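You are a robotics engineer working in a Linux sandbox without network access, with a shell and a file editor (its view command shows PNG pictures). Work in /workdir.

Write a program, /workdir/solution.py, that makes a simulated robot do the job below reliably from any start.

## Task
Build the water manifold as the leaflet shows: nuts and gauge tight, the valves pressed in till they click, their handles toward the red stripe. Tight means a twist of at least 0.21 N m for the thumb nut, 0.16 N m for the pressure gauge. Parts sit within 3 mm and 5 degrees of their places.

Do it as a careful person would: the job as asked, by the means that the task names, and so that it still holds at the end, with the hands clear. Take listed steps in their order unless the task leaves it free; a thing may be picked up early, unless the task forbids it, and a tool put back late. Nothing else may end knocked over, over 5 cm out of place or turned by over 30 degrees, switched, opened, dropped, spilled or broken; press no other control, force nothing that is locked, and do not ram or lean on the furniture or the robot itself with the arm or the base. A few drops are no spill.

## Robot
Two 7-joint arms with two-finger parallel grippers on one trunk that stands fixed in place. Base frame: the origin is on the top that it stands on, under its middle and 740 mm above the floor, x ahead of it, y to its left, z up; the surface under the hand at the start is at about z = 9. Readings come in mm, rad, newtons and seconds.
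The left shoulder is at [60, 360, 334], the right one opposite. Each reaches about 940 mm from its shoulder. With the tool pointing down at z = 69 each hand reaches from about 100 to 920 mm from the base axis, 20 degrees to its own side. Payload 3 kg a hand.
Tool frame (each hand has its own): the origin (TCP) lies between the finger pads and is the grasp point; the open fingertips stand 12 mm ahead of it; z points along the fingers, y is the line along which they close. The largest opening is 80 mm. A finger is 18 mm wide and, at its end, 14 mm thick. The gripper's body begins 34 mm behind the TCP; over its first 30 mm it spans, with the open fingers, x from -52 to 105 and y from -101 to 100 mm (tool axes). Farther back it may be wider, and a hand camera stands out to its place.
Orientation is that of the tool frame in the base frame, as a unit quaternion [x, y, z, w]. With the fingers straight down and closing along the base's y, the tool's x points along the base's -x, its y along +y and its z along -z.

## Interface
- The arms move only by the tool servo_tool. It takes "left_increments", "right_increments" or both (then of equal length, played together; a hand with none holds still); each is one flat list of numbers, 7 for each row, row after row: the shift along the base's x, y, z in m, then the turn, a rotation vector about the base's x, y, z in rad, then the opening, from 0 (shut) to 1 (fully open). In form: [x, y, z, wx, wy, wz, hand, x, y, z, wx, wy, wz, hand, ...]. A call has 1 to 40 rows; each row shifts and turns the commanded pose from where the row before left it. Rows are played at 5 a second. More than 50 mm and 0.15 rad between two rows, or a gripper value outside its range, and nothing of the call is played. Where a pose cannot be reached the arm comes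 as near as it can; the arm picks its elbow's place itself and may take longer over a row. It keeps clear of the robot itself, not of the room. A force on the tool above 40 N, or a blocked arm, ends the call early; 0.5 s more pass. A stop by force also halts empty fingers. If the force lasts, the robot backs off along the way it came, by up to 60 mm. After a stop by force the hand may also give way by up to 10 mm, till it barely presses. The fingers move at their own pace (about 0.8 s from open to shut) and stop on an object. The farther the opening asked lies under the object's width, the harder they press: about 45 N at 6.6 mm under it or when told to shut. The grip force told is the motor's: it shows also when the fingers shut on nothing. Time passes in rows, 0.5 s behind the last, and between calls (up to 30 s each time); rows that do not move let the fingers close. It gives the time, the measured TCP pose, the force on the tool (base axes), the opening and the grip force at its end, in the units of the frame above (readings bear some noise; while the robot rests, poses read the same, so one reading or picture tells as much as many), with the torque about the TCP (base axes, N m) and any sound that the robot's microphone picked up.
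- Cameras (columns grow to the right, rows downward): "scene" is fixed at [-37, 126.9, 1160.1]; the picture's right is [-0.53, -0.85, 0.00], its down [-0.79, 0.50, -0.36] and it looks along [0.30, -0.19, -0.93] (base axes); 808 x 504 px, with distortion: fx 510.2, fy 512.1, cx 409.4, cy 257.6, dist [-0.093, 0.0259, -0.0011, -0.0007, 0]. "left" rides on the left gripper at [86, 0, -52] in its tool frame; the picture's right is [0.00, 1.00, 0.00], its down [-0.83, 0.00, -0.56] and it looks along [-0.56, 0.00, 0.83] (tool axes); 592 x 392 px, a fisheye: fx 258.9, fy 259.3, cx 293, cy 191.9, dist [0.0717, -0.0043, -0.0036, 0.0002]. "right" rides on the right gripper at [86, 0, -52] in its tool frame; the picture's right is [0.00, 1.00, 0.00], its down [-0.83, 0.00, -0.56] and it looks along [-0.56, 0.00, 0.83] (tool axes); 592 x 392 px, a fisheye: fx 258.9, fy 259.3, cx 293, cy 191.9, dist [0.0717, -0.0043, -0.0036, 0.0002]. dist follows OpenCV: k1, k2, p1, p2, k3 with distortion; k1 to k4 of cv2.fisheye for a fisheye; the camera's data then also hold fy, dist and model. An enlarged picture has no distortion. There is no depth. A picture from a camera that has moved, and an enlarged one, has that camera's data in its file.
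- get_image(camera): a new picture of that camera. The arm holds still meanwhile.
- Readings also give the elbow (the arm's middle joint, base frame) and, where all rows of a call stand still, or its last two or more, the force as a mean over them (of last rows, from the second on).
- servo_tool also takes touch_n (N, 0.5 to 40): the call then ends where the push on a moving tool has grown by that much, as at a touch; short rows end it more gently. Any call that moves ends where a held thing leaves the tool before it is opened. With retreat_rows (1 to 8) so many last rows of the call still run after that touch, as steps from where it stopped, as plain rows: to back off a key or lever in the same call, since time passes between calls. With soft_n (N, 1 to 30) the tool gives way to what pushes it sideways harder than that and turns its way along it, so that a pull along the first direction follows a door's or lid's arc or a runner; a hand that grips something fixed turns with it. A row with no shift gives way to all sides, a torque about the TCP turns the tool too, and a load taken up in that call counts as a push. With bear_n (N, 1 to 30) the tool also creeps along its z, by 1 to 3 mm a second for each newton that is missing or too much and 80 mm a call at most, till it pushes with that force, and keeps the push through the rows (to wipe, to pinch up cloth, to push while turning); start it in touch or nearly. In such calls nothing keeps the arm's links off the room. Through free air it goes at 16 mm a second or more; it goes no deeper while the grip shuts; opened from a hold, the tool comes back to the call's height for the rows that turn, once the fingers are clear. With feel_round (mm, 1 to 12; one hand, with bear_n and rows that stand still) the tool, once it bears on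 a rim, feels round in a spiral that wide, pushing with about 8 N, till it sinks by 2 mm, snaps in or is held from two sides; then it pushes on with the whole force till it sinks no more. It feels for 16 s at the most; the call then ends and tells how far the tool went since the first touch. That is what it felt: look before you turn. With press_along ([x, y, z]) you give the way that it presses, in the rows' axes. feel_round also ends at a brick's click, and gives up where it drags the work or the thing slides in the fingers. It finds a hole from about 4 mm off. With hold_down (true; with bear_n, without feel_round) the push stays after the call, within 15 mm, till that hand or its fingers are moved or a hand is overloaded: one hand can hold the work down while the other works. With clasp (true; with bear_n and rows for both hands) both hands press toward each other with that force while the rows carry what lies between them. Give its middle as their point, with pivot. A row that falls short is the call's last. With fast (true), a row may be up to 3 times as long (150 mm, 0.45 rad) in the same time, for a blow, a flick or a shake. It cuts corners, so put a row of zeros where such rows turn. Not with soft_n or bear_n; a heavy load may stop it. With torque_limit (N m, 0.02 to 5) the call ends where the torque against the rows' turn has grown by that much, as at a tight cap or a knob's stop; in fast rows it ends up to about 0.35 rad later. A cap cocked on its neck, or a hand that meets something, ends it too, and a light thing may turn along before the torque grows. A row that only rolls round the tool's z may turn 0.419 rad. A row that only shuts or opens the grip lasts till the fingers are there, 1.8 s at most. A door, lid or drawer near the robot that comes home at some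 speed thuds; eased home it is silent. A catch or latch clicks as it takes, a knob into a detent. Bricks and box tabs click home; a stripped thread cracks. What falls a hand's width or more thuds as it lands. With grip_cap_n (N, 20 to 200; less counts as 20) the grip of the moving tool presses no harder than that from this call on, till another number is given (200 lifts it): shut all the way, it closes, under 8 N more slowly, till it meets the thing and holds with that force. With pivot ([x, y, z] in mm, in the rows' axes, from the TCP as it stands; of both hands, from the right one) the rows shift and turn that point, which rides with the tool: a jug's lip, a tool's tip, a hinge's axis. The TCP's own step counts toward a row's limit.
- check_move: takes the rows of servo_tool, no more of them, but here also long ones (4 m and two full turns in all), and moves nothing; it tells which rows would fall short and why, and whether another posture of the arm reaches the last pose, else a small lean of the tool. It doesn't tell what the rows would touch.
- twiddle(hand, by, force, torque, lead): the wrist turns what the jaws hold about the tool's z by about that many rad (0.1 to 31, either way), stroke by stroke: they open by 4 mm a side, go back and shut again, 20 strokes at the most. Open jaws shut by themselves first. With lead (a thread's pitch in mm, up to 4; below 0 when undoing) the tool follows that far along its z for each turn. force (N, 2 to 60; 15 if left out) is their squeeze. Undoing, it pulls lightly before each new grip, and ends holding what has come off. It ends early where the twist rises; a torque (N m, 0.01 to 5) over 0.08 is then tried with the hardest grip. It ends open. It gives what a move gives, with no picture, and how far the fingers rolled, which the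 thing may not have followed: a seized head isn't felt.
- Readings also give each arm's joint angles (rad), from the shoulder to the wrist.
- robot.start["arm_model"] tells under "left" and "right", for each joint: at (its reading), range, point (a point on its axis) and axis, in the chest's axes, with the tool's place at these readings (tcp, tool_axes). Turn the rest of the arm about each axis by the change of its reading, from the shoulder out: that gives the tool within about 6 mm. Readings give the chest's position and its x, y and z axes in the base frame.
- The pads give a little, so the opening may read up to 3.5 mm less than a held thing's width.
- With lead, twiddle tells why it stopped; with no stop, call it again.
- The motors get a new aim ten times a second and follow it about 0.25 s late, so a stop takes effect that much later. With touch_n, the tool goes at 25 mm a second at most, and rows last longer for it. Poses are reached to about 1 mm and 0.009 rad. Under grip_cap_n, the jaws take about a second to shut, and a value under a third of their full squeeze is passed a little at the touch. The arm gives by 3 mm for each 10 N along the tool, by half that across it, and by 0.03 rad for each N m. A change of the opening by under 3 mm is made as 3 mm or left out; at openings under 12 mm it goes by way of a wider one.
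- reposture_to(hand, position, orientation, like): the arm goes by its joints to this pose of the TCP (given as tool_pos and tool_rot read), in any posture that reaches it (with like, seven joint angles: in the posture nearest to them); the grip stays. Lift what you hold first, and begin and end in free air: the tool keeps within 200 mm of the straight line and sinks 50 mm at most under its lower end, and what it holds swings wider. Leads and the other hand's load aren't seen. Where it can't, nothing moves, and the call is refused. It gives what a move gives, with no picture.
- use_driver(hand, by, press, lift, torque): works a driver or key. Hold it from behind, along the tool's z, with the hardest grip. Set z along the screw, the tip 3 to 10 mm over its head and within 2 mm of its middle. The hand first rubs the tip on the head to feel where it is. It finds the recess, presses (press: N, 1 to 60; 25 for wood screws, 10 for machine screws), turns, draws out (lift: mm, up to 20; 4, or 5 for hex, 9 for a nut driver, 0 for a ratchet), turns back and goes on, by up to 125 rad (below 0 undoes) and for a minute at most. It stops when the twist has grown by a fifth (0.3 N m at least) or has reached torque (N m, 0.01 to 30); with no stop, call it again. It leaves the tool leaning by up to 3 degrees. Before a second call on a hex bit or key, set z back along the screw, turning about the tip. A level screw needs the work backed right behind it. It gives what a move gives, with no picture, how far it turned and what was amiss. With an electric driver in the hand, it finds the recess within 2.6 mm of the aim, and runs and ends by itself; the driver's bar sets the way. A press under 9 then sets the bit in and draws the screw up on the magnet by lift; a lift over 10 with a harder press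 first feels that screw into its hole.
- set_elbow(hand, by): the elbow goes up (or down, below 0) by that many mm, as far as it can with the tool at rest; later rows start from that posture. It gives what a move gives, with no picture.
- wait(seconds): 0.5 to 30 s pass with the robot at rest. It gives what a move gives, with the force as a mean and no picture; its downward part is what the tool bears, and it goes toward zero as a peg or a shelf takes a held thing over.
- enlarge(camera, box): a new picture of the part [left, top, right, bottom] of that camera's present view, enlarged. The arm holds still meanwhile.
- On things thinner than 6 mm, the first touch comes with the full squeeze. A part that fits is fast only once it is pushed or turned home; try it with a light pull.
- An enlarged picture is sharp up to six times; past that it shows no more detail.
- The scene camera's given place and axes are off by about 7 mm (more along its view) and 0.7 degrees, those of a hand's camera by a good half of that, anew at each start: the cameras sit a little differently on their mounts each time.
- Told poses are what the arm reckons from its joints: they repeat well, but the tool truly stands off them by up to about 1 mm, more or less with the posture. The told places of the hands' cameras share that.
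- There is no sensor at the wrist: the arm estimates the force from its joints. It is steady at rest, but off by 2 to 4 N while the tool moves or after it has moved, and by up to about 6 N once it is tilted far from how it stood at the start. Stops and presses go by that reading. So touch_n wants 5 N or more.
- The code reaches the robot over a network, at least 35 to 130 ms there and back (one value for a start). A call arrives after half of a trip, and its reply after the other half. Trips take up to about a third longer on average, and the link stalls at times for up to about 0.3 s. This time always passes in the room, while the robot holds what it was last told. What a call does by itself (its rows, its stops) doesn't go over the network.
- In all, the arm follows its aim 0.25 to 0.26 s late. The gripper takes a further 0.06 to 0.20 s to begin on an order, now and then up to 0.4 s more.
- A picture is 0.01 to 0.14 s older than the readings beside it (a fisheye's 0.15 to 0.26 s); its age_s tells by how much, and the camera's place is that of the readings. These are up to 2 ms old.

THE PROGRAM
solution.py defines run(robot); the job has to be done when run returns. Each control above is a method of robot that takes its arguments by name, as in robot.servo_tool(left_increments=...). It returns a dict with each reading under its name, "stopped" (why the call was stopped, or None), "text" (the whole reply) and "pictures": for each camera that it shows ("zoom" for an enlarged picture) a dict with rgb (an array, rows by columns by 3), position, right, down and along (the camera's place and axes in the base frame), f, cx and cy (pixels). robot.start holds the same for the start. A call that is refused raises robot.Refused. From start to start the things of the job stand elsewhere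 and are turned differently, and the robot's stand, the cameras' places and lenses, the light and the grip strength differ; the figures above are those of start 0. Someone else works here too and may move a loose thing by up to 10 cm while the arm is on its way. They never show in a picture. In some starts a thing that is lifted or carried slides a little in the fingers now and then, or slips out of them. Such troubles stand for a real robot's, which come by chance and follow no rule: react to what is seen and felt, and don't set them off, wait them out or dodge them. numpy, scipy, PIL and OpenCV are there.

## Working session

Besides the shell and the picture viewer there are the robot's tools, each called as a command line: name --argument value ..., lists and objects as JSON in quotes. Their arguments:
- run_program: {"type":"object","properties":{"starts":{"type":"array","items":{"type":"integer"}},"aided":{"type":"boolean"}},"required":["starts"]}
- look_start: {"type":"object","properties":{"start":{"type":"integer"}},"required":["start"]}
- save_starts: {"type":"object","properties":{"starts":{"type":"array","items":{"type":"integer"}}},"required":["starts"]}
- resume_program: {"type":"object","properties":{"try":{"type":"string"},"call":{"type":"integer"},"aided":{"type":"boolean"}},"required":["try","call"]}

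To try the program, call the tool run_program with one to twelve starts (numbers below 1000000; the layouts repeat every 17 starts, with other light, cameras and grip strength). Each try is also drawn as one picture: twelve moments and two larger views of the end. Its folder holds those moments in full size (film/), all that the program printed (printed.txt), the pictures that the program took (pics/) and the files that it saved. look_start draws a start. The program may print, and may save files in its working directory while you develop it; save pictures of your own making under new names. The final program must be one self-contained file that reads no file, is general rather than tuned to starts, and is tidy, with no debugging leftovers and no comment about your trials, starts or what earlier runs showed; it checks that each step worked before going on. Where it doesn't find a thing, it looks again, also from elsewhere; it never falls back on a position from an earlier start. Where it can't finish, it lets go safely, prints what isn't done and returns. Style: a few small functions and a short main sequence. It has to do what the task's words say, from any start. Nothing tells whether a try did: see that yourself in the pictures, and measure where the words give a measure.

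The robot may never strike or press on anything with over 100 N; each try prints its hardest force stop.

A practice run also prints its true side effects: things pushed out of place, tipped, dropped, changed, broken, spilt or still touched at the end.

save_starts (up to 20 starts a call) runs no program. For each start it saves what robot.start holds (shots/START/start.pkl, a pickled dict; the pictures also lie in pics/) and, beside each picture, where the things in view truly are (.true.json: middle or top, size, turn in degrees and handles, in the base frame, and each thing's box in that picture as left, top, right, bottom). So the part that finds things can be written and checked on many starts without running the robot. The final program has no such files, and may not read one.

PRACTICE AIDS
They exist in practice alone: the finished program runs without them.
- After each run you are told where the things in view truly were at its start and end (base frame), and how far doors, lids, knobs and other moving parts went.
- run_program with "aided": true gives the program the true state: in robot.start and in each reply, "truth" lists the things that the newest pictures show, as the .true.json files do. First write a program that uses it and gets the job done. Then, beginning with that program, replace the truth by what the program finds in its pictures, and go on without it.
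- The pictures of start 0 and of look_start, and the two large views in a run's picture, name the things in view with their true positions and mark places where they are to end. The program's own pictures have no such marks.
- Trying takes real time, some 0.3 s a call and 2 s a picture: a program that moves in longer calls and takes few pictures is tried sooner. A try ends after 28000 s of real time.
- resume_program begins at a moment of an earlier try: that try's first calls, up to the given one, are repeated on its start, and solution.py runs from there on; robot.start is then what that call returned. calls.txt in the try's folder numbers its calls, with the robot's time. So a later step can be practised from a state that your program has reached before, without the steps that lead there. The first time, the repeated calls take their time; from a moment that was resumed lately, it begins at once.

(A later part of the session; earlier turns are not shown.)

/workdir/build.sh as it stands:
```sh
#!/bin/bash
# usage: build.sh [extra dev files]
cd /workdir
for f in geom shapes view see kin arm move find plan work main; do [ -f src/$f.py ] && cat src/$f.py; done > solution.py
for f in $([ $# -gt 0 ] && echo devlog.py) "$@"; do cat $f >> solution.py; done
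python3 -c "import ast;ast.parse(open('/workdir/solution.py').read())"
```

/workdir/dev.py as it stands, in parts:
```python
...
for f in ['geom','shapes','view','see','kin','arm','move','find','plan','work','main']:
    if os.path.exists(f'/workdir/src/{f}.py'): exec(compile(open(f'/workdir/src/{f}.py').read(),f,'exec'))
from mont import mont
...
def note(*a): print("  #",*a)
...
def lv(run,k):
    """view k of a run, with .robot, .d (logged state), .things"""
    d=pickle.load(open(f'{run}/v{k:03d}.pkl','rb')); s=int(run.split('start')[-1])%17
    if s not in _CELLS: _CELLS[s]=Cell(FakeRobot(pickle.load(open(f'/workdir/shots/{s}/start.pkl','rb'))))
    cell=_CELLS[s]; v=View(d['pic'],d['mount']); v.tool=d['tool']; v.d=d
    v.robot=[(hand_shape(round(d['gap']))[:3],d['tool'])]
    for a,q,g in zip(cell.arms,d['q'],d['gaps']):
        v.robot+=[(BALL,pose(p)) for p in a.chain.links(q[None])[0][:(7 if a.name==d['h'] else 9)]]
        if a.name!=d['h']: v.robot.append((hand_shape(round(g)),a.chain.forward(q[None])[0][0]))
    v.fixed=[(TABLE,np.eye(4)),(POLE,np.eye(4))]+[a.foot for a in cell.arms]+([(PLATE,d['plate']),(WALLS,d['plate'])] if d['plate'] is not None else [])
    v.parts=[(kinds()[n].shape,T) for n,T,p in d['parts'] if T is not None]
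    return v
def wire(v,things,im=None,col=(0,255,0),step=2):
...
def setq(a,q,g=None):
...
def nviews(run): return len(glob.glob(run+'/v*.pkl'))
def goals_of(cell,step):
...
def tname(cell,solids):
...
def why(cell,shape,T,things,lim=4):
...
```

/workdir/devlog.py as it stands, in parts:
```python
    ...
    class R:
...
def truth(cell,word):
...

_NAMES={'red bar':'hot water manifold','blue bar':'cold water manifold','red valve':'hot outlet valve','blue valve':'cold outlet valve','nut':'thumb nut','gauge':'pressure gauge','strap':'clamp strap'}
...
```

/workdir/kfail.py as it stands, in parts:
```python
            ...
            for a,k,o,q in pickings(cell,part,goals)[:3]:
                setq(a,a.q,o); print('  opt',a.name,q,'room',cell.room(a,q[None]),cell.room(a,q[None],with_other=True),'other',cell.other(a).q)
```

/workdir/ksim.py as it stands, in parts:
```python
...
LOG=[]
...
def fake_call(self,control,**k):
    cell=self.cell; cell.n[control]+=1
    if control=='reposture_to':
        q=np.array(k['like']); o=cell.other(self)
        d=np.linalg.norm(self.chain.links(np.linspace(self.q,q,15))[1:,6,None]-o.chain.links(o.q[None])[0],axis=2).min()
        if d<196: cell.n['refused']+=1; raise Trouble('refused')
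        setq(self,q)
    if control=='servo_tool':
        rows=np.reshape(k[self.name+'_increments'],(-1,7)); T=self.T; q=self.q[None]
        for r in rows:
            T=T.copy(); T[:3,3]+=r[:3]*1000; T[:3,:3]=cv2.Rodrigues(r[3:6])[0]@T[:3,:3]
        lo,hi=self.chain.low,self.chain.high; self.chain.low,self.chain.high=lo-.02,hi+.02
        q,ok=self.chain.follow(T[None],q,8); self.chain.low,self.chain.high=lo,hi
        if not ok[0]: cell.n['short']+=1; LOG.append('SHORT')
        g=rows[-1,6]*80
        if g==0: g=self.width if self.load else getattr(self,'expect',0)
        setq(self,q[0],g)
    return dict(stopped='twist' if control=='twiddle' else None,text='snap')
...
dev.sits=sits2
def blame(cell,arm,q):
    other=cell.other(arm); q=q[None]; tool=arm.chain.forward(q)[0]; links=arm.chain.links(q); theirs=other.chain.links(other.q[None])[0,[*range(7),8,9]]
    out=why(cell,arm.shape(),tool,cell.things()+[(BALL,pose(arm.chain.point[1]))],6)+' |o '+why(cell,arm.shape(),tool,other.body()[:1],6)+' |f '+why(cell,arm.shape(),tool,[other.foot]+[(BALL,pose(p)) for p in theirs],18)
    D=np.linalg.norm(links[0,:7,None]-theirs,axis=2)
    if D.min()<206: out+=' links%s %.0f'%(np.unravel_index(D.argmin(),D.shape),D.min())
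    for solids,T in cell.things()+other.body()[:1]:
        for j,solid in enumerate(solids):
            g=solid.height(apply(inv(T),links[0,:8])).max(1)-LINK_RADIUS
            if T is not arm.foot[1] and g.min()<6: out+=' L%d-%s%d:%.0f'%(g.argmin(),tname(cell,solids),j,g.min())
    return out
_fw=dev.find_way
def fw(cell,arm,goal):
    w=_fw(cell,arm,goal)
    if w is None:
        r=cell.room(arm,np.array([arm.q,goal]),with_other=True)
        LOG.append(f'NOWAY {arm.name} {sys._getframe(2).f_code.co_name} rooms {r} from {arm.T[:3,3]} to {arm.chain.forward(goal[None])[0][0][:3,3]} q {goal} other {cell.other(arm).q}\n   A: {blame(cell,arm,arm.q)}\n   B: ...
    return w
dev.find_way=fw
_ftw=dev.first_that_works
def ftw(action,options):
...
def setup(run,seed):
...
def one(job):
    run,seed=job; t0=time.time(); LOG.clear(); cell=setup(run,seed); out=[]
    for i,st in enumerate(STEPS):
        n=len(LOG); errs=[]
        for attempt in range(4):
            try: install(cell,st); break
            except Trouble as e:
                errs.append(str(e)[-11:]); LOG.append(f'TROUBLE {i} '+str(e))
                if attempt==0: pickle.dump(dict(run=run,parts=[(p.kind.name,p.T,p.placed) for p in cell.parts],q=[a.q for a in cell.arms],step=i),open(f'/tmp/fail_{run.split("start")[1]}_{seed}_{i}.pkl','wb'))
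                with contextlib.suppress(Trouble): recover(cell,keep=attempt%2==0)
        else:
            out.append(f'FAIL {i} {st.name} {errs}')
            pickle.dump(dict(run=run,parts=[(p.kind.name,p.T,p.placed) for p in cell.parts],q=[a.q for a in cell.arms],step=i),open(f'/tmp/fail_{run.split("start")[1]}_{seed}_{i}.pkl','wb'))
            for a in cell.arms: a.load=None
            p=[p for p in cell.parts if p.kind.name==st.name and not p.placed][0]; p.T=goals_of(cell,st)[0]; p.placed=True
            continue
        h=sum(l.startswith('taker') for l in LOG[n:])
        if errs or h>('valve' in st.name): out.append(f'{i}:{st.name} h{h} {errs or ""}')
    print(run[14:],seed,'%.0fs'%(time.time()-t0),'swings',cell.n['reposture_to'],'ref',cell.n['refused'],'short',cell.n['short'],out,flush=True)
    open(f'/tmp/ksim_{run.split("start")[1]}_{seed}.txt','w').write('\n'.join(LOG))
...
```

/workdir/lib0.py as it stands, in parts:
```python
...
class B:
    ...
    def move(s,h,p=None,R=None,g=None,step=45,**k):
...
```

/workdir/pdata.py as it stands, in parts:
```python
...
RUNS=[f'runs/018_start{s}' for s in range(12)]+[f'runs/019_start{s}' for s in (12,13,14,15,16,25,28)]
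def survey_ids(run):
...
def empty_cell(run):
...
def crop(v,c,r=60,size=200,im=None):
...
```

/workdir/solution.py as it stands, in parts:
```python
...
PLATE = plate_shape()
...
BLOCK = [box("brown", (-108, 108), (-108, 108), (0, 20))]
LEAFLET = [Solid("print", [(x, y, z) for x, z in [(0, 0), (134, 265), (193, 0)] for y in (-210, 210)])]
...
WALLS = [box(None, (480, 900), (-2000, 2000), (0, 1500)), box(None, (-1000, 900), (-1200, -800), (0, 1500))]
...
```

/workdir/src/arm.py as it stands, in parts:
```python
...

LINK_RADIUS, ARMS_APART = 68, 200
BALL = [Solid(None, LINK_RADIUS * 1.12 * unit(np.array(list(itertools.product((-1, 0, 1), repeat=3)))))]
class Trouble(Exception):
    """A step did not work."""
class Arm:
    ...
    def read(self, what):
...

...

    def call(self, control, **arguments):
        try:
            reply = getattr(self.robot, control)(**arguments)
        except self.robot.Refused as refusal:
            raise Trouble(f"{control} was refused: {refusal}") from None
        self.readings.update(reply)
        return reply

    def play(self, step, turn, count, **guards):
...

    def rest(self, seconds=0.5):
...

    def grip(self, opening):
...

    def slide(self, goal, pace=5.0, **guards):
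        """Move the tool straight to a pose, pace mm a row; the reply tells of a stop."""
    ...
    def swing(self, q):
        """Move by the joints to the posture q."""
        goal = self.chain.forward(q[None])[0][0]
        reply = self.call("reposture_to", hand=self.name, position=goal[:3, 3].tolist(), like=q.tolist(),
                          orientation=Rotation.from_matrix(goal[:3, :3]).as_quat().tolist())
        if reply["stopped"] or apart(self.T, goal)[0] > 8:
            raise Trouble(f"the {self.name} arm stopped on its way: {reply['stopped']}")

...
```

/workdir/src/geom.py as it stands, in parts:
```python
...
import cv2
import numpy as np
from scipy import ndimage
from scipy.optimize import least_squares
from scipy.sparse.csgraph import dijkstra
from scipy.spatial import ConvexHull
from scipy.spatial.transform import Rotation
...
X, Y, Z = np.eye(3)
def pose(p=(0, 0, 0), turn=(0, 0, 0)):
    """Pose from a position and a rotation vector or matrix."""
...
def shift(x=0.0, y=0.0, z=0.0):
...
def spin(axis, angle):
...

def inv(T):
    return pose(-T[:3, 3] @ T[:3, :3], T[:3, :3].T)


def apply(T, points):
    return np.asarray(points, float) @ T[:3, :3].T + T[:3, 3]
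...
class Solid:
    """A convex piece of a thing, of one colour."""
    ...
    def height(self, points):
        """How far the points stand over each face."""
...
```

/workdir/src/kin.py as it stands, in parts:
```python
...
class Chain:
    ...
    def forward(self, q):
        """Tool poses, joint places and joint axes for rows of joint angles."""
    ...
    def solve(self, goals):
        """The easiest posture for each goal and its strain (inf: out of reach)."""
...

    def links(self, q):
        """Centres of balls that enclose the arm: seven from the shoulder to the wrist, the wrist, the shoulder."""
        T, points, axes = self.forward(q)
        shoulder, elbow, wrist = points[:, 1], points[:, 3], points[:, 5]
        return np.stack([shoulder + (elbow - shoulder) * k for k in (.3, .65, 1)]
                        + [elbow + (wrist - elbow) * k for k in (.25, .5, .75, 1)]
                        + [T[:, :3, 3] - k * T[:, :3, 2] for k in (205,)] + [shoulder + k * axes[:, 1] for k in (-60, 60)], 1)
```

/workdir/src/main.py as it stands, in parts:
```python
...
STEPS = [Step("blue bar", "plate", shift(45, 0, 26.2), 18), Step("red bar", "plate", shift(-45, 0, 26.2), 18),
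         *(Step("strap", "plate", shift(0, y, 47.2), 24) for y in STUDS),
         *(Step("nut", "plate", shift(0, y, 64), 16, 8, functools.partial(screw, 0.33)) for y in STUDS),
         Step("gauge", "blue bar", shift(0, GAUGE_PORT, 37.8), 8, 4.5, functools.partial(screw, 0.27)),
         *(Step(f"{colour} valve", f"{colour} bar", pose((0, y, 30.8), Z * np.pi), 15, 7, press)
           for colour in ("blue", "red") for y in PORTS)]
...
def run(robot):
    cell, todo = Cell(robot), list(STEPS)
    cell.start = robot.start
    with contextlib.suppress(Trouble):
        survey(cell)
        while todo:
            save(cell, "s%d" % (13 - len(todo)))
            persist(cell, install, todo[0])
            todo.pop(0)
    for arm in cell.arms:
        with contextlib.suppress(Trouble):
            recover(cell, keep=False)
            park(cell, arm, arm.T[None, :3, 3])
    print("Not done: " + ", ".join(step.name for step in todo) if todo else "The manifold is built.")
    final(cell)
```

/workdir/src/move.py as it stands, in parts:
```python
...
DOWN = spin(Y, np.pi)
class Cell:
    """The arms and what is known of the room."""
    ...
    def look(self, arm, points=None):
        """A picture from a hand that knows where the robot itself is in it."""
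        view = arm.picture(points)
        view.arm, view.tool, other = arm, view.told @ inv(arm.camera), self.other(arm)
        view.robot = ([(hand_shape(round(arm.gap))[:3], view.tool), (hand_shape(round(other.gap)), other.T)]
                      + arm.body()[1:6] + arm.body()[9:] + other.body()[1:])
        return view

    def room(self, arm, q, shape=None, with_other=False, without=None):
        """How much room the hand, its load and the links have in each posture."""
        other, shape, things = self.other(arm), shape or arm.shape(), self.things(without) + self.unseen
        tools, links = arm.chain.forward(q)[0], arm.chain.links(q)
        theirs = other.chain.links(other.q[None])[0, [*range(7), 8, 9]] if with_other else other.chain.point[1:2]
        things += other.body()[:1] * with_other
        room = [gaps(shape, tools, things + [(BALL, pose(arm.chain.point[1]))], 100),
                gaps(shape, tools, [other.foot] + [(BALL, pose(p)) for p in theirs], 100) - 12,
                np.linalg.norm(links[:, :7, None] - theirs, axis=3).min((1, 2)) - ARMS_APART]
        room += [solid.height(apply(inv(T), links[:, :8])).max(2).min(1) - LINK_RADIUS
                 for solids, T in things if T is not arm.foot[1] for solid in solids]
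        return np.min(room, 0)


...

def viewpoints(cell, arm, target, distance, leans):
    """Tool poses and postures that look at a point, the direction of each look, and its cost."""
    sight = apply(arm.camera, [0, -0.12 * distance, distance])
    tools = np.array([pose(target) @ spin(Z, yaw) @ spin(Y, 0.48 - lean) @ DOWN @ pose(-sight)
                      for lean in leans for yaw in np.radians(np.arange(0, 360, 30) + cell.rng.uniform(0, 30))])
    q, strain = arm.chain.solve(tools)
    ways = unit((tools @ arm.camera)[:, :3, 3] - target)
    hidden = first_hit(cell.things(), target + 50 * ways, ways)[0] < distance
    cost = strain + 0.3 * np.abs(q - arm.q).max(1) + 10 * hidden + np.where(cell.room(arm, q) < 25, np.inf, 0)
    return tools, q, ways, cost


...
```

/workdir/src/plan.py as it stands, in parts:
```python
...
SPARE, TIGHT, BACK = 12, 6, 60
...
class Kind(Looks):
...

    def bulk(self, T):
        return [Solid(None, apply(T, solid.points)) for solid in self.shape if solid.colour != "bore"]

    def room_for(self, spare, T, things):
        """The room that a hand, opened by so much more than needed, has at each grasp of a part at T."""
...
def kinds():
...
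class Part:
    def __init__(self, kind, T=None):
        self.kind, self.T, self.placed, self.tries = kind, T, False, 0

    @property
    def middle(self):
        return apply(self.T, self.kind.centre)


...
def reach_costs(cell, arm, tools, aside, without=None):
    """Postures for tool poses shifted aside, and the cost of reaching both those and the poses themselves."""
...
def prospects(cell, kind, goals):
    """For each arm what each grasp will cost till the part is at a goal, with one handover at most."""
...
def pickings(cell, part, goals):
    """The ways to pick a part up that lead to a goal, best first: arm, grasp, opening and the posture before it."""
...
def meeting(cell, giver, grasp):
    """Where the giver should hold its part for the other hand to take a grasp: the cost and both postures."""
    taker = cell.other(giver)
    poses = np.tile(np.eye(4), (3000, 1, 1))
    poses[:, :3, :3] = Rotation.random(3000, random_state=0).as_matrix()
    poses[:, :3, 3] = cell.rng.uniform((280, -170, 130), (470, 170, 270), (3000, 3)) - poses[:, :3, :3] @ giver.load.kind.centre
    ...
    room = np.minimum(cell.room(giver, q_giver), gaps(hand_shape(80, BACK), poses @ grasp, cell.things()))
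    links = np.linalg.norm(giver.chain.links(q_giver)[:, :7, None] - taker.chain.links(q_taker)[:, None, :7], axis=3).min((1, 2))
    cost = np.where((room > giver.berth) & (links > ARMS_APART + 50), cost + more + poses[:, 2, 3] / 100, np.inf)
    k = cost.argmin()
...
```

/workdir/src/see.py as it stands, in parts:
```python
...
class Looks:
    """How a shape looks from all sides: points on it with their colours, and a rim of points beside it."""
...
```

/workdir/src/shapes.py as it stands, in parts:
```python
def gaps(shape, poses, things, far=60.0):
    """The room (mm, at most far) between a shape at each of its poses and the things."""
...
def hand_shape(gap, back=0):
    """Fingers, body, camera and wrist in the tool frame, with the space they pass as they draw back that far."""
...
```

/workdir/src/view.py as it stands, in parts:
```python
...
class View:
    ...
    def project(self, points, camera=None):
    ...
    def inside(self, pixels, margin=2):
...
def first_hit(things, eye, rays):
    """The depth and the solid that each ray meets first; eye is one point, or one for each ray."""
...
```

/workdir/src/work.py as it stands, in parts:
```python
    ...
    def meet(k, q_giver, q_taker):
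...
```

```bash
cd /workdir && export OMP_NUM_THREADS=1 OPENBLAS_NUM_THREADS=1 && python3 - <<'E'
s=open('src/kin.py').read()
old=s[s.index("    def links(self, q):"):]
new='''    def links(self, q):
        """Centres of balls that enclose the arm: two at the shoulder, three to the elbow, four to the wrist, one past it."""
        T, points, axes = self.forward(q)
        shoulder, elbow, wrist = points[:, 1], points[:, 3], points[:, 5]
        return np.stack([shoulder + k * axes[:, 1] for k in (-60, 60)] + [shoulder + (elbow - shoulder) * k for k in (.3, .65, 1)]
                        + [elbow + (wrist - elbow) * k for k in (.25, .5, .75, 1)] + [T[:, :3, 3] - 205 * T[:, :3, 2]], 1)

    def tools(self, q):
        return self.forward(q)[0]
'''
s=s.replace(old,new); open('src/kin.py','w').write(s)

s=open('src/geom.py').read()
s=s.replace('''def inv(T):
    return pose(-T[:3, 3] @ T[:3, :3], T[:3, :3].T)


''','''def shifts(points):
    return np.eye(4) + np.pad(np.asarray(points, float)[:, :, None], ((0, 0), (0, 1), (3, 0)))


''').replace("import numpy as np\n","import numpy as np\nfrom numpy.linalg import inv, norm\n").replace("from scipy.sparse.csgraph import dijkstra\n","")
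open('src/geom.py','w').write(s)

s=open('src/arm.py').read()
old=s[s.index("    @property\n    def berth"):s.index("    def call(self")]
new='''    def shape(self, sway=0.0):
        """The hand and what it holds, which may tip by so much between the fingers, in the tool frame."""
        load = [Solid(None, np.vstack([apply(spin(Y, tip) @ inv(self.hold), self.load.kind.corners) for tip in (-sway, 0, sway)]))
                ] if self.load else []
        return hand_shape(round(self.gap)) + load

    def body(self, q):
        """The whole arm in a posture, as things."""
        return [(self.shape(), self.chain.tools(q[None])[0])] + [(BALL, pose(p)) for p in self.chain.links(q[None])[0]]

'''
s=s.replace(old,new).replace("self.chain.forward(q[None])[0][0]","self.chain.tools(q[None])[0]")
s=s.replace("LINK_RADIUS, ARMS_APART = 68, 200","LINK_RADIUS, ARMS_APART, BERTH, SWAY = 68, 200, 25, 0.25")
open('src/arm.py','w').write(s)

s=open('src/move.py').read()
s=s.replace("+ arm.body()[1:6] + arm.body()[9:] + other.body()[1:])","+ arm.body(arm.q)[1:8] + other.body(other.q)[1:])")
old=s[s.index("    def room(self"):s.index("def viewpoints")]
new='''    def room(self, arm, q, shape=None, without=None):
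        """How much room the hand, its load and the links have in each posture, wherever the other arm is."""
        other, shape, things = self.other(arm), shape or arm.shape(SWAY), self.things(without) + self.unseen
        tools, links = arm.chain.tools(q), arm.chain.links(q)
        own = [(BALL, pose(arm.chain.point[1]))] + [(BALL, shifts(links[:, k])) for k in (2, 3, 4, 5)]
        return np.min([gaps(shape, tools, things + own, 100),
                       gaps(shape, tools, [other.foot, (BALL, pose(other.chain.point[1]))], 100) - 12,
                       norm(links[:, :9] - other.chain.point[1], axis=2).min(1) - ARMS_APART,
                       links_room(links[:, 2:], [thing for thing in things if thing is not arm.foot])], 0)

    def between(self, arm, q, theirs):
        """The room between an arm in each posture and the other arm in the posture theirs."""
        hand, *balls = self.other(arm).body(theirs)
        shape, tools, links = arm.shape(), arm.chain.tools(q), arm.chain.links(q)
        return np.min([gaps(shape, tools, [hand], 100), gaps(shape, tools, balls, 100) - 12, links_room(links, [hand]) - 12,
                       *(norm(links[:, :9] - T[:3, 3], axis=2).min(1) - ARMS_APART for _, T in balls[:9])], 0)

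    def room_now(self, arm, q):
        return np.minimum(self.room(arm, q), self.between(arm, q, self.other(arm).q))


def links_room(links, things):
    return np.min([solid.height(apply(inv(T), links)).max(2).min(1) for solids, T in things for solid in solids], 0) - LINK_RADIUS


def grow_way(cell, arm, ends, free):
    """Postures in short free steps from one end to the other: two trees grow toward each other till they meet."""
    trees, stride = [[[end]] for end in ends], np.array([.05, .05, .05, .05, .1, .1, .12])
    for turn in range(80):
        mine, theirs = trees[turn % 2], trees[1 - turn % 2]
        tips, others = np.array([way[-1] for way in mine]), np.array([way[-1] for way in theirs])
        closest = np.argsort(norm((others[:, None] - tips) / stride, axis=2).min(1))[:3]
        aims = ends[0] + cell.rng.random((24, 1)) * (ends[1] - ends[0]) + cell.rng.normal(size=(24, 7)) * (0.4 + turn / 60)
        aims = np.vstack([others[closest], others[-4:], aims.clip(arm.chain.low, arm.chain.high)])
        nearest = norm((aims[:, None] - tips) / stride, axis=2).argmin(1)
        shares = np.arange(1, 13)[:, None] / np.abs((aims - tips[nearest]) / stride).max(1).clip(1)
        lines = tips[nearest] + shares.clip(0, 1)[..., None] * (aims - tips[nearest])
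        for k, count in enumerate(free(lines.reshape(-1, 7)).reshape(12, -1).cumprod(0).sum(0)):
            if count and k < len(closest) and shares[count - 1, k] >= 1:
                return (mine[nearest[k]] + theirs[closest[k]][::-1])[::1 - 2 * (turn % 2)]
            if count:
                mine.append(mine[nearest[k]] + [lines[count - 1, k]])
    raise Trouble(f"the {arm.name} arm has no free way")


def swing_to(cell, arm, goal):
    """Bring an arm to a posture by straight moves of its joints that touch nothing."""
    def free(q):
        need = (rooms - 3 + 50 * np.abs(q[:, None] - ends)[..., :4].max(2)).min(1).clip(None, BERTH)
        return (cell.room_now(arm, q) > need) & (arm.chain.tools(q)[:, 2, 3] > lowest - 20)

    def straight(a, b):
        q = np.linspace(a, b, int(np.abs(b - a).max() / 0.04) + 3)
        places = arm.chain.tools(q)[:, :3, 3]
        return (places[:, 2].min() > places[[0, -1], 2].min() - 35
                and norm(places - np.linspace(*places[[0, -1]], len(q)), axis=1).max() < 170 and free(q).all())

    ends = np.array([arm.q, goal])
    rooms, lowest = cell.room_now(arm, ends), arm.chain.tools(ends)[:, 2, 3].min()
    if rooms[1] < 1:
        raise Trouble(f"the {arm.name} arm has no room there")
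    way = list(ends) if straight(*ends) else grow_way(cell, arm, ends, free)
    while len(way) > 1:
        way = way[next((k for k in range(len(way) - 1, 1, -1) if straight(way[0], way[k])), 1):]
        arm.swing(way[0])


def first_that_works(action, options):
    """Carry out the action with the first of the options with which it works; that option."""
    for option in options:
        with contextlib.suppress(Trouble):
            action(*option)
            return option
    raise Trouble("no way was found")


def park(cell, arm, theirs):
    """Fold an arm up, out of the way of the postures that the other is going to pass."""
    q = np.array([[a, lean, 0, bend, 0, np.pi - lean - bend, roll] for a in np.radians(np.arange(-90, 91, 10))
                  for lean, bend in ((-0.5, 2.4), (-0.9, 2.4), (-0.8, 2.0)) for roll in (-1.5, 0)])
    q = q[cell.room_now(arm, q) > 20]
    rooms = np.array([cell.between(arm, q, posture) for posture in theirs])
    cost = np.abs(q - arm.q).sum(1) + 100 / rooms.clip(10).min(0) + 300 / rooms[-1].clip(1)
    first_that_works(swing_to, [(cell, arm, posture) for posture in q[np.argsort(cost)[:4]]])


def travel(cell, arm, q):
    """Bring an arm to a posture through free air; the other arm makes way."""
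    other, swept = cell.other(arm), np.linspace(arm.q, q, 6)[1:]
    if cell.between(arm, swept, other.q).min() < 35:
        with contextlib.suppress(Trouble):
            park(cell, other, swept)
    swing_to(cell, arm, q)


'''
s=s.replace(old,new).replace("cell.room(arm, q) < 25","cell.room(arm, q) < BERTH")
open('src/move.py','w').write(s)

s=open('src/plan.py').read()
s=s.replace('''    def bulk(self, T):
        return [Solid(None, apply(T, solid.points)) for solid in self.shape if solid.colour != "bore"]

''','')
s=s.replace("[:, :7, None] - taker.chain.links(q_taker)[:, None, :7]","[:, :9, None] - taker.chain.links(q_taker)[:, None, :9]").replace("giver.berth","BERTH")
open('src/plan.py','w').write(s)
s=open('src/main.py').read()
s=s.replace("park(cell, arm, arm.T[None, :3, 3])","park(cell, arm, [cell.other(arm).q])")
open('src/main.py','w').write(s)
for f in 'geom shapes view see kin arm move find plan work main'.split():
    s=open(f'src/{f}.py').read(); s=s.replace("np.linalg.norm(","norm("); open(f'src/{f}.py','w').write(s)
s=open('dev.py').read()
s=s.replace("[:(7 if a.name==d['h'] else 9)]","[:(7 if a.name==d['h'] else 10)]"); open('dev.py','w').write(s)

s=open('ksim.py').read()
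old=s[s.index("def blame("):s.index("_ftw=dev")]
new='''def blame(cell,arm,q):
    other=cell.other(arm); q=q[None]; tool=arm.chain.forward(q)[0]; links=arm.chain.links(q); theirs=other.chain.links(other.q[None])[0]; sh=arm.shape(SWAY)
    out=why(cell,sh,tool,cell.things()+[(BALL,pose(p)) for p in [arm.chain.point[1],*links[0,2:6]]],6)+' |o '+why(cell,arm.shape(),tool,other.body(other.q)[:1],6)+' |f '+why(cell,sh,tool,[other.foot]+[(BALL,pose(p)) for p in theirs],18)
    D=np.linalg.norm(links[0,:9,None]-theirs[:9],axis=2)
    if D.min()<206: out+=' links%s %.0f'%(np.array(np.unravel_index(D.argmin(),D.shape)),D.min())
    for solids,T in cell.things()+other.body(other.q)[:1]:
        for j,solid in enumerate(solids):
            g=solid.height(apply(inv(T),links[0,2:])).max(1)-LINK_RADIUS
            if T is not arm.foot[1] and g.min()<6: out+=' L%d-%s%d:%.0f'%(g.argmin()+2,tname(cell,solids),j,g.min())
    return out
_fw=dev.swing_to
def fw(cell,arm,goal):
    try: _fw(cell,arm,goal)
    except Trouble as e:
        r=cell.room_now(arm,np.array([arm.q,goal])); cell.n['noway']+=1
        LOG.append(f'NOWAY {e} {sys._getframe(1).f_code.co_name} rooms {r} from {arm.T[:3,3]} to {arm.chain.forward(goal[None])[0][0][:3,3]} q {goal} other {cell.other(arm).q} A: {blame(cell,arm,arm.q)} B: {blame(cell,arm,goal)}')
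        raise
dev.swing_to=fw
'''
s=s.replace(old,new).replace("[1:,6,None]-o.chain.links(o.q[None])[0],axis=2)","[1:,8,None]-o.chain.links(o.q[None])[0,:9],axis=2)").replace("'ref',cell.n['refused']","'noway',cell.n['noway'],'ref',cell.n['refused']")
open('ksim.py','w').write(s)
s=open('kfail.py').read()
s=s.replace("cell.room(a,q[None],with_other=True)","cell.room_now(a,q[None])"); open('kfail.py','w').write(s)
E
cat > klog.sh <<'E'
#!/bin/bash
for s in "$@"; do echo == $s; grep "NOWAY\|EXHAU\|TROUB\|SHORT" /tmp/ksim_$s.txt | awk '!s[substr($0,1,100)]++' | sed 's/  */ /g' | cut -c1-${W:-300} | head -${N:-8}; done
E
chmod +x klog.sh; time timeout 560 python3 ksim.py 0 8 9 11 12 13 3 2>&1 | cut -c1-900; ./klog.sh 8_0 9_0 11_0 12_0 13_0 3_0
```

```text
3 0 71s swings 146 noway 0 ref 0 short 0 []
8 0 93s swings 192 noway 0 ref 0 short 0 ['6:gauge h1 ', "10:red valve h1 ['y was found']", "FAIL 12 red valve ['y was found', 'y was found', 'y was found', 'y was found']"]
11 0 78s swings 157 noway 0 ref 0 short 0 []
9 0 181s swings 168 noway 2 ref 0 short 0 ["1:red bar h0 ['no free way', 'no free way']", "2:strap h0 ['y was found']", "FAIL 3 strap ['y was found', 'y was found', 'y was found', 'y was found']", "FAIL 9 blue valve ['y was found', 'y was found', 'y was found', 'y was found']"]
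12 0 117s swings 173 noway 4 ref 0 short 0 ['6:gauge h1 ', '10:red valve h2 ']
13 0 109s swings 177 noway 0 ref 0 short 0 ['8:blue valve h2 ', "11:red valve h2 ['y was found']", "FAIL 12 red valve ['y was found', 'y was found', 'y was found', 'y was found']"]
== 8_0
EXHAUSTED park 0
EXHAUSTED pick_up 0
TROUBLE 10 no way was found
TROUBLE 12 no way was found
== 9_0
NOWAY the left arm has no free way travel rooms [59.72 24.55] from [248.71 678.81 120.35] to [294.47 317.76 129.76] q [ 1.62 0.16 -1.56 2.7 -2.77 -0.46 1.29] other [ 0. -0.5 0. 2.4 -0. 1.25 0. ] A: |o |f B: |o |f 
TROUBLE 1 the left arm has no free way
EXHAUSTED pick_up 0
TROUBLE 2 no way was found
TROUBLE 3 no way was found
TROUBLE 9 no way was found
== 11_0
== 12_0
EXHAUSTED park 0
NOWAY the right arm has no room there travel rooms [16.47 -9.71] from [295.02 402.03 161.12] to [283.8 375.53 213.23] q [ 1.17 0.73 0.14 1.35 -0.1 0.9 -0.03] other [ 0.35 -0.9 0. 2.4 0. 1.64 0. ] A: |o |f B: |o |f L9-other0:2 L9-other1:2
NOWAY the right arm has no room there travel rooms [16.47 -9.71] from [295.02 402.03 161.12] to [297.82 376.38 213.23] q [ 1.12 0.77 0.17 1.27 -0.02 0.97 -0.63] other [ 0.35 -0.9 0. 2.4 0. 1.64 0. ] A: |o |f B: |o |f L9-other0:2
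NOWAY the right arm has no room there travel rooms [16.47 -6.37] from [295.02 402.03 161.12] to [309.76 384.07 213.23] q [ 1.13 0.88 0.13 1.06 0.06 1.14 -1.21] other [ 0.35 -0.9 0. 2.4 0. 1.64 0. ] A: |o |f B: |o |f L8-other0:6 L8-other1:6
NOWAY the right arm has no room there travel rooms [ 16.47 -10.05] from [295.02 402.03 161.12] to [287.08 398.64 216.13] q [ 1.16 0.91 0.21 1.01 -0.19 1.16 -2.92] other [ 0.35 -0.9 0. 2.4 0. 1.64 0. ] A: |o |f B: |o |f L8-other0:2 L8-other1:2
== 13_0
EXHAUSTED pick_up 0
TROUBLE 11 no way was found
TROUBLE 12 no way was found
== 3_0
real	6m1.403s
user	10m20.466s
sys	0m18.421s
```

```bash
cd /workdir && export OMP_NUM_THREADS=1 OPENBLAS_NUM_THREADS=1 && cat > kfail.py <<'E'
from ksim import *
import collections
def load_fail(f):
    S=pickle.load(open(f,'rb')); cell=setup(S['run'],0)
    for p,(n,T,pl) in zip(cell.parts,S['parts']): p.T,p.placed,p.tries=T,pl,1
    for a,q in zip(cell.arms,S['q']): setq(a,q,40)
    return cell,STEPS[S['step']]
if __name__=='__main__':
  ims=[]
  for f in sys.argv[1:]:
    cell,st=load_fail(f'/tmp/fail_{f}.pkl'); kind=kinds()[st.name]; goals=goals_of(cell,st)
    print('==',f,st.name,'goal',goals[0][:3,3],'plate',cell.plate.T[:3,3])
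    pr=prospects(cell,kind,goals)
    for part in cell.parts:
        if part.kind is kind and not part.placed:
            nar=kind.room_for(TIGHT,part.T,cell.things(part)); ks=np.flatnonzero(nar>1); print(' part',part.middle,'up',part.T[2,:3],'x',part.T[:3,0],'free grasps',len(ks),'best room',nar.max())
            opts=pickings(cell,part,goals)
            if opts: print('  ok',len(opts)); continue
            run=RUNS[int(f.split('_')[0])]; vs=[lv(run,k) for k in survey_ids(run)]; vs.sort(key=lambda v:np.linalg.norm((v.T[:3,3]-part.middle)[:2])); ims.append(crop(vs[0],part.middle,160,300))
            for k in np.argsort(-nar)[len(ks):len(ks)+4]:
                print('   blocked',kind.widths[k],kind.grasps[k][:3,3],(part.T@kind.grasps[k])[:3,2],why(cell,hand_shape(int(kind.widths[k])+TIGHT,BACK),part.T@kind.grasps[k],cell.things(part),1))
            for a in cell.arms if len(ks) else []:
                tools=part.T@kind.grasps[ks]; q,c=reach_costs(cell,a,tools,tools@shift(z=-BACK),part); q0,s0=a.chain.solve(tools); s1=a.chain.solve(tools@shift(z=-BACK))[1]
                print('  ',a.name,'ik',np.isfinite(s0).sum(),'both',np.isfinite(s0+s1).sum(),'ok',np.isfinite(c).sum(),np.sort(c)[:3],'later',np.sort(pr[a][ks][np.isfinite(c)])[:2])
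                for i in np.argsort(s0)[:min(3,np.isfinite(s0).sum())]:
                    print('      ',tools[i][:3,2],q0[i],'%.1f'%s1[i],cell.room(a,np.array([q0[i],q[i]]),hand_shape(40)[-1:],part),gaps(hand_shape(40),tools[i]@shift(z=-BACK),[cell.other(a).foot]))
  if ims: cv2.imwrite('/tmp/o.png',np.hstack(ims))
E
python3 kfail.py 8_0_12 9_0_3 9_0_9 13_0_12
```

```text
== 8_0_12 red valve goal [ 294.91 -110.15   56.78] plate [339.92 -89.94  -0.21]
 part [ 161.03 -431.29   12.24] up [0. 1. 0.] x [ 0.99 -0.11  0.  ] free grasps 0 best room -4.131362811705188
   blocked 35 [ 6.  0. 44.] [ 0.08  0.7  -0.71] h0-TABLE0:-2.6 h1-TABLE0:-2.6 h2-FOOT0:-0.1 h2-FOOT1:-4.1
   blocked 35 [ 6.    2.83 46.83] [ 0.08  0.7  -0.71] h0-TABLE0:0.2 h1-TABLE0:0.2 h2-FOOT1:-4.1
   blocked 35 [ 6.    5.66 49.66] [ 0.08  0.7  -0.71] h2-FOOT1:-4.1
   blocked 67 [11.66  5.66 33.4 ] [-0.7   0.08 -0.71] h3-FOOT0:-4.8
== 9_0_3 strap goal [339.54 174.78  47.08] plate [339.45 309.79  -0.1 ]
 part [487.12 343.27   8.46] up [-0. -0.  1.] x [-0.21  0.98 -0.  ] free grasps 0 best room -1.6963967086400427
   blocked 24 [-54.     0.    19.93] [-0.1   0.49 -0.87] h2-blue bar0:-1.7
   blocked 24 [-52.5    0.    17.33] [-0.1   0.49 -0.87] h2-LEAFLET0:0.2 h2-blue bar0:-2.0
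   blocked 24 [-51.     0.    14.73] [-0.1   0.49 -0.87] h0-TABLE0:-0.2 h1-TABLE0:-0.2 h2-LEAFLET0:-0.8 h2-blue bar0:-2.3
   blocked 24 [-52.07   0.    20.73] [-0.05  0.25 -0.97] h2-blue bar9:-3.9
== 9_0_9 blue valve goal [384.49 289.6   56.88] plate [339.45 309.79  -0.1 ]
 part [111.51  38.45  12.19] up [-0.  1.  0.] x [ 0.99  0.11 -0.  ] free grasps 1 best room 2.244924558698564
   blocked 15 [2.   7.46 2.43] [-0.22 -0.29 -0.93] h1-TABLE0:-0.2
   blocked 67 [ 7.04  3.86 33.4 ] [-0.26 -0.03 -0.97] h2-POLE1:-1.2
   blocked 67 [ 8.07  7.73 33.4 ] [-0.26 -0.03 -0.97] h2-POLE1:-1.2
   blocked 15 [1.79 6.69 0.5 ] [-0.17 -0.52 -0.84] h1-TABLE0:-1.9 h2-TABLE0:-0.6
   left ik 1 both 1 ok 0 [inf] later []
       [ 0.06 -0.5  -0.87] [-0.38  0.97  0.99  2.92 -2.72  0.72 -1.57] 5.6 [41.35 47.47] [60.]
   right ik 1 both 1 ok 0 [inf] later []
       [ 0.06 -0.5  -0.87] [ 1.31  0.55  0.18  2.2  -0.23  0.94 -0.  ] 0.2 [ 6.22 -0.05] [30.55]
== 13_0_12 red valve goal [245.32  89.66  57.26] plate [290.25 110.     0.25]
 part [120.86 -14.72  12.25] up [ 0. -1.  0.] x [0.19 0.98 0.  ] free grasps 0 best room -3.529223766058113
   blocked 15 [-4.   -6.93  4.5 ] [ 0.09  0.49 -0.87] h0-TABLE0:-3.5 h2-TABLE0:0.0 h3-red bar0:0.2
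   blocked 15 [-2.07 -7.73  4.5 ] [ 0.05  0.25 -0.97] h3-red bar0:-2.5 h3-strap0:-3.4 h3-strap1:0.3 h3-strap2:-5.4 h3-strap4:0.0
   blocked 15 [-1.04 -3.86  4.5 ] [ 0.05  0.25 -0.97] h0-TABLE0:-1.9 h3-red bar0:-6.5 h3-strap0:-3.4 h3-strap1:-3.5 h3-strap2:-5.4 h3-strap4:-4.0
   blocked 15 [-2.   -3.46  4.5 ] [ 0.09  0.49 -0.87] h0-TABLE0:-7.0 h2-TABLE0:-3.5 h3-red bar0:-3.8
```

View /tmp/o.png

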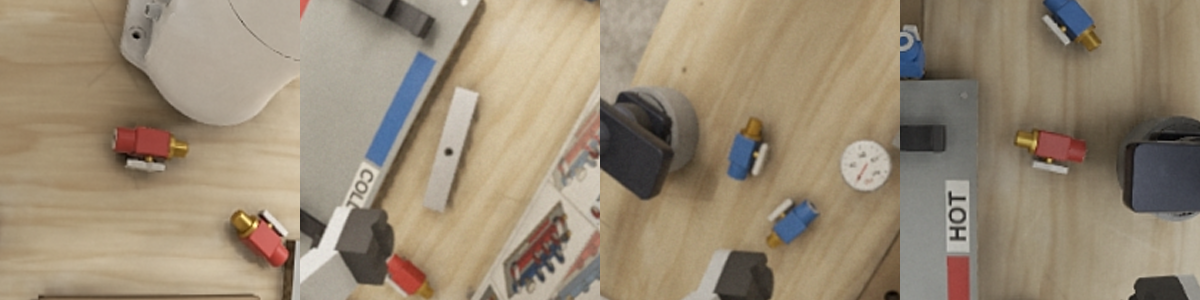

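```bash
cd /workdir && export OMP_NUM_THREADS=1 OPENBLAS_NUM_THREADS=1 && cat > /tmp/a.py <<'E'
import sys; sys.path.insert(0,'/workdir')
from pdata import *
C=[]
for run in RUNS[:12]:
    for k in range(nviews(run)):
        d=pickle.load(open(f'{run}/v{k:03d}.pkl','rb'))
        if d['pic'].get('model')!='fisheye': continue
        v=lv(run,k); H=[t for t in v.robot if len(t[0])==5][0][1]
        c=apply(H,(0,0,-70)); u=v.project(c); dist=np.linalg.norm(c-v.T[:3,3])
        if v.inside(u,50) and dist<520 and (c-v.T[:3,3])@v.T[:3,2]>0: C.append((dist,run,k,apply(inv(H),v.T[:3,3])))
C.sort(key=lambda c:c[0])
for c in C[:30]: print(c)
ims=[]
for dist,run,k,e in C[:12]:
    v=lv(run,k); t=[t for t in v.robot if len(t[0])==5][0]
    ims.append(crop(v,apply(t[1],(10,0,-70)),150,380,wire(v,[t],step=4)))
while len(ims)%4: ims.append(ims[0]*0)
cv2.imwrite('/tmp/o.png',np.vstack([np.hstack(ims[i:i+4]) for i in range(0,len(ims),4)]))
E
python3 /tmp/a.py
```

```text
(np.float64(194.14729919086793), 'runs/018_start5', 87, array([-85.41,  78.2 ,  85.83]))
(np.float64(208.29700123216944), 'runs/018_start2', 82, array([-73.44,  72.03, 111.12]))
(np.float64(238.90029566824063), 'runs/018_start2', 79, array([-80.07,  44.11, 150.72]))
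(np.float64(250.08848826826966), 'runs/018_start2', 77, array([-60.31,  19.08, 171.96]))
(np.float64(251.36814610906623), 'runs/018_start2', 80, array([-19.08,  40.11, 177.41]))
(np.float64(253.661430776963), 'runs/018_start0', 79, array([ 65.47,   6.23, 174.99]))
```

View /tmp/o.png

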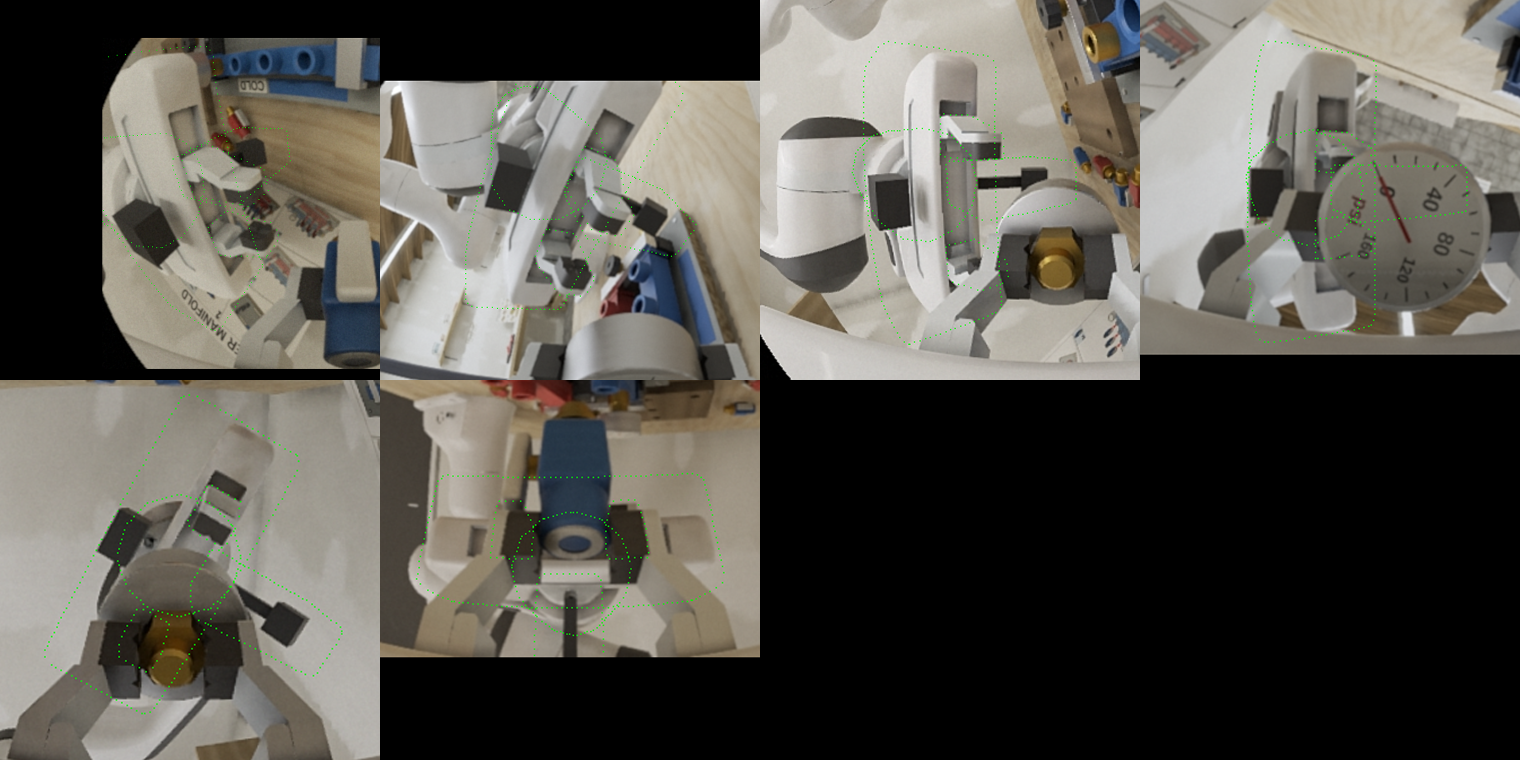

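```bash
cd /workdir && export OMP_NUM_THREADS=1 OPENBLAS_NUM_THREADS=1
python3 - <<'E'
import pickle,numpy as np,sys
sys.path.insert(0,'/workdir')
from pdata import *
RES={r:p for r,H,p in pickle.load(open('/workdir/p1.pkl','rb'))}
cell,_=empty_cell(RUNS[0])
for n,T in RES[RUNS[0]]: print(n,apply(T,kinds()[n].centre),T[2,:3])
open('t6.py','w').write('''
_P=%r
_F=%r
def run(robot):
    cell=Cell(robot); cell.start=robot.start; L,R=cell.arms
    cell.plate=Part(Looks(PLATE,6),np.array(_F[0])); cell.unseen.clear()
    cell.fixtures+=[(PLATE,cell.plate.T),(WALLS,cell.plate.T),(BLOCK,np.array(_F[1])),(LEAFLET,np.array(_F[2]))]
    cell.parts=[Part(kinds()[n],np.array(T)) for n,T in _P]
    if robot.start['left_tool_pos'][0]>0:
      for name,turn in (('a',spin(Z,0)@DOWN),('b',spin(Z,np.pi/2)@DOWN),('c',spin(Z,-np.pi/2)@DOWN),('d',spin(X,np.pi/2)@DOWN)):
        with contextlib.suppress(Trouble):
            T=pose((420,-160,330))@turn@shift(z=60)
            q,c=R.chain.solve([T]); note(name,c); travel(cell,R,q[0])
            C=pose((420,130,330),np.array([[-1,0,0],[0,0,-1],[0,-1,0]]).T)
            tools=np.array([C@spin(Z,a)@inv(L.camera) for a in np.arange(12)*np.pi/6]); q,c=L.chain.solve(tools); c=c+np.where(cell.room_now(L,q)>10,0,np.inf); note(c.min())
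            swing_to(cell,L,q[c.argmin()]); L.rest()
            cell.look(L); cell.look(L,apply(R.T,list(itertools.product((-60,110),(-105,105),(-160,12)))))
    done=set()
    for part in cell.parts:
        word=part.kind.name.split()[-1]
        if word in done or part.middle[0]<280: continue
        done.add(word)
        with contextlib.suppress(Trouble):
            arm=L if part.middle[1]>0 else R
            top=apply(part.T,part.kind.heart)+(part.T[:3,1]*8 if word=='bar' else 0); top[2]=200; top[2]-=first_hit([(part.kind.shape,part.T)],top+[3,3,0],-Z[None])[0][0]
            if word=='strap': top=part.middle+part.T[:3,0]*12; top[2]=17
            ways=[apply(spin(Z,a),X)*50 for a in np.arange(8)*np.pi/4]
            way=max(ways,key=lambda w:gaps(part.kind.shape,pose(w)@part.T,cell.things(part)[1:])[0])
            tools=np.array([pose(top+Z*12)@spin(Z,a)@DOWN for a in np.arange(12)*np.pi/6]); arm.grip(0)
            q,c=reach_costs(cell,arm,tools,shift(z=50)@tools,part); c=c+np.where(np.minimum(gaps(hand_shape(0),tools,cell.things(part)),gaps(hand_shape(0),pose(way)@tools,cell.things(part)))>2,0,np.inf)
            k=c.argmin(); note(word,top,way,c[k]); travel(cell,arm,q[k]); arm.rest(); cell.look(arm); truth(cell,_NAMES[part.kind.name])
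            arm.slide(shift(z=-4)@tools[k],3,touch_n=6)
            arm.play((0,0,0),(0,0,0),4,bear_n=7)
            arm.play(way/12,(0,0,0),12,bear_n=7)
            arm.slide(shift(z=50)@arm.T,8); arm.rest(); cell.look(arm); truth(cell,_NAMES[part.kind.name])
            part.T=pose(way)@part.T
'''%([(n,T.round(4).tolist()) for n,T in RES[RUNS[0]]],[cell.plate.T.round(4).tolist()]+[T.round(4).tolist() for _,T in cell.fixtures[4:]]))
E
./build.sh t6.py
```

```text
red bar [369.67 257.6   22.44] [-0. -0.  1.]
blue bar [204.24 161.11  22.62] [-0.  0.  1.]
red valve [ 576.82 -316.75   12.26] [0. 1. 0.]
red valve [ 190.12 -231.24   12.34] [-0.  1.  0.]
red valve [ 201.4  -362.42   12.24] [0. 1. 0.]
blue valve [ 209.37 -490.32   12.25] [-0.  1.  0.]
blue valve [ 577.72 -494.33   12.21] [ 0.  1. -0.]
blue valve [ 521.84 -194.77   12.21] [-0.  1.  0.]
strap [381.33 421.64   8.43] [-0.  0.  1.]
strap [526.17  97.28   8.51] [0. 0. 1.]
gauge [541.13 -69.29  20.91] [0. 0. 1.]
nut [ 475.52 -391.16   29.37] [0. 0. 1.]
nut [ 382.06 -434.89   29.47] [-0. -0.  1.]
```

run_program --starts '[0]' --aided true

```text
start 0: the program ran to its end; ended at 118 s after 73 calls; force stops 0; side effects: none; picture: runs/021_start0/film.png
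truly, at the start (base frame, mm): hot water manifold middle [370.0, 257.0, 23.0], turned -6.0 degrees; cold water manifold middle [205.0, 161.0, 23.0], turned -7.0 degrees; clamp strap middle [382.0, 422.0, 9.0], turned -145.0 degrees; clamp strap middle [527.0, 97.0, 9.0], turned 37.0 degrees; hot outlet valve middle [202.0, -362.0, 12.0], turned 67.0 degrees; hot outlet valve middle [191.0, -231.0, 12.0], turned -109.0 degrees; hot outlet valve middle [576.0, -316.0, 12.0], turned 119.0 degrees; cold outlet valve middle [210.0, -490.0, 12.0], turned -107.0 degrees; cold outlet valve middle [522.0, -194.0, 12.0], turned -159.0 degrees; cold outlet valve middle [578.0, -493.0, 12.0], turned -16.0 degrees; thumb nut middle [476.0, -390.0, 30.0], turned -97.0 degrees; thumb nut middle [382.0, -434.0, 30.0], turned -70.0 degrees; pressure gauge middle [542.0, -69.0, 21.0], turned -37.0 degrees; manifold leaflet middle [702.0, -41.0, 133.0], turned -89.0 degrees
truly, at the end (base frame, mm): hot water manifold middle [421.0, 257.0, 23.0], turned -6.0 degrees; cold water manifold middle [205.0, 161.0, 23.0], turned -7.0 degrees; clamp strap middle [432.0, 422.0, 9.0], turned -145.0 degrees; clamp strap middle [527.0, 97.0, 9.0], turned 37.0 degrees; hot outlet valve middle [202.0, -362.0, 12.0], turned 67.0 degrees; hot outlet valve middle [191.0, -231.0, 12.0], turned -109.0 degrees; hot outlet valve middle [610.0, -351.0, 12.0], turned 119.0 degrees; cold outlet valve middle [210.0, -490.0, 12.0], turned -107.0 degrees; cold outlet valve middle [522.0, -194.0, 12.0], turned -159.0 degrees; cold outlet valve middle [578.0, -493.0, 12.0], turned -16.0 degrees; thumb nut middle [527.0, -392.0, 12.0], turned -100.0 degrees; thumb nut middle [382.0, -434.0, 30.0], turned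 -70.0 degrees; pressure gauge middle [530.0, -80.0, 18.0], turned -39.0 degrees; manifold leaflet middle [702.0, -41.0, 133.0], turned -89.0 degrees
```

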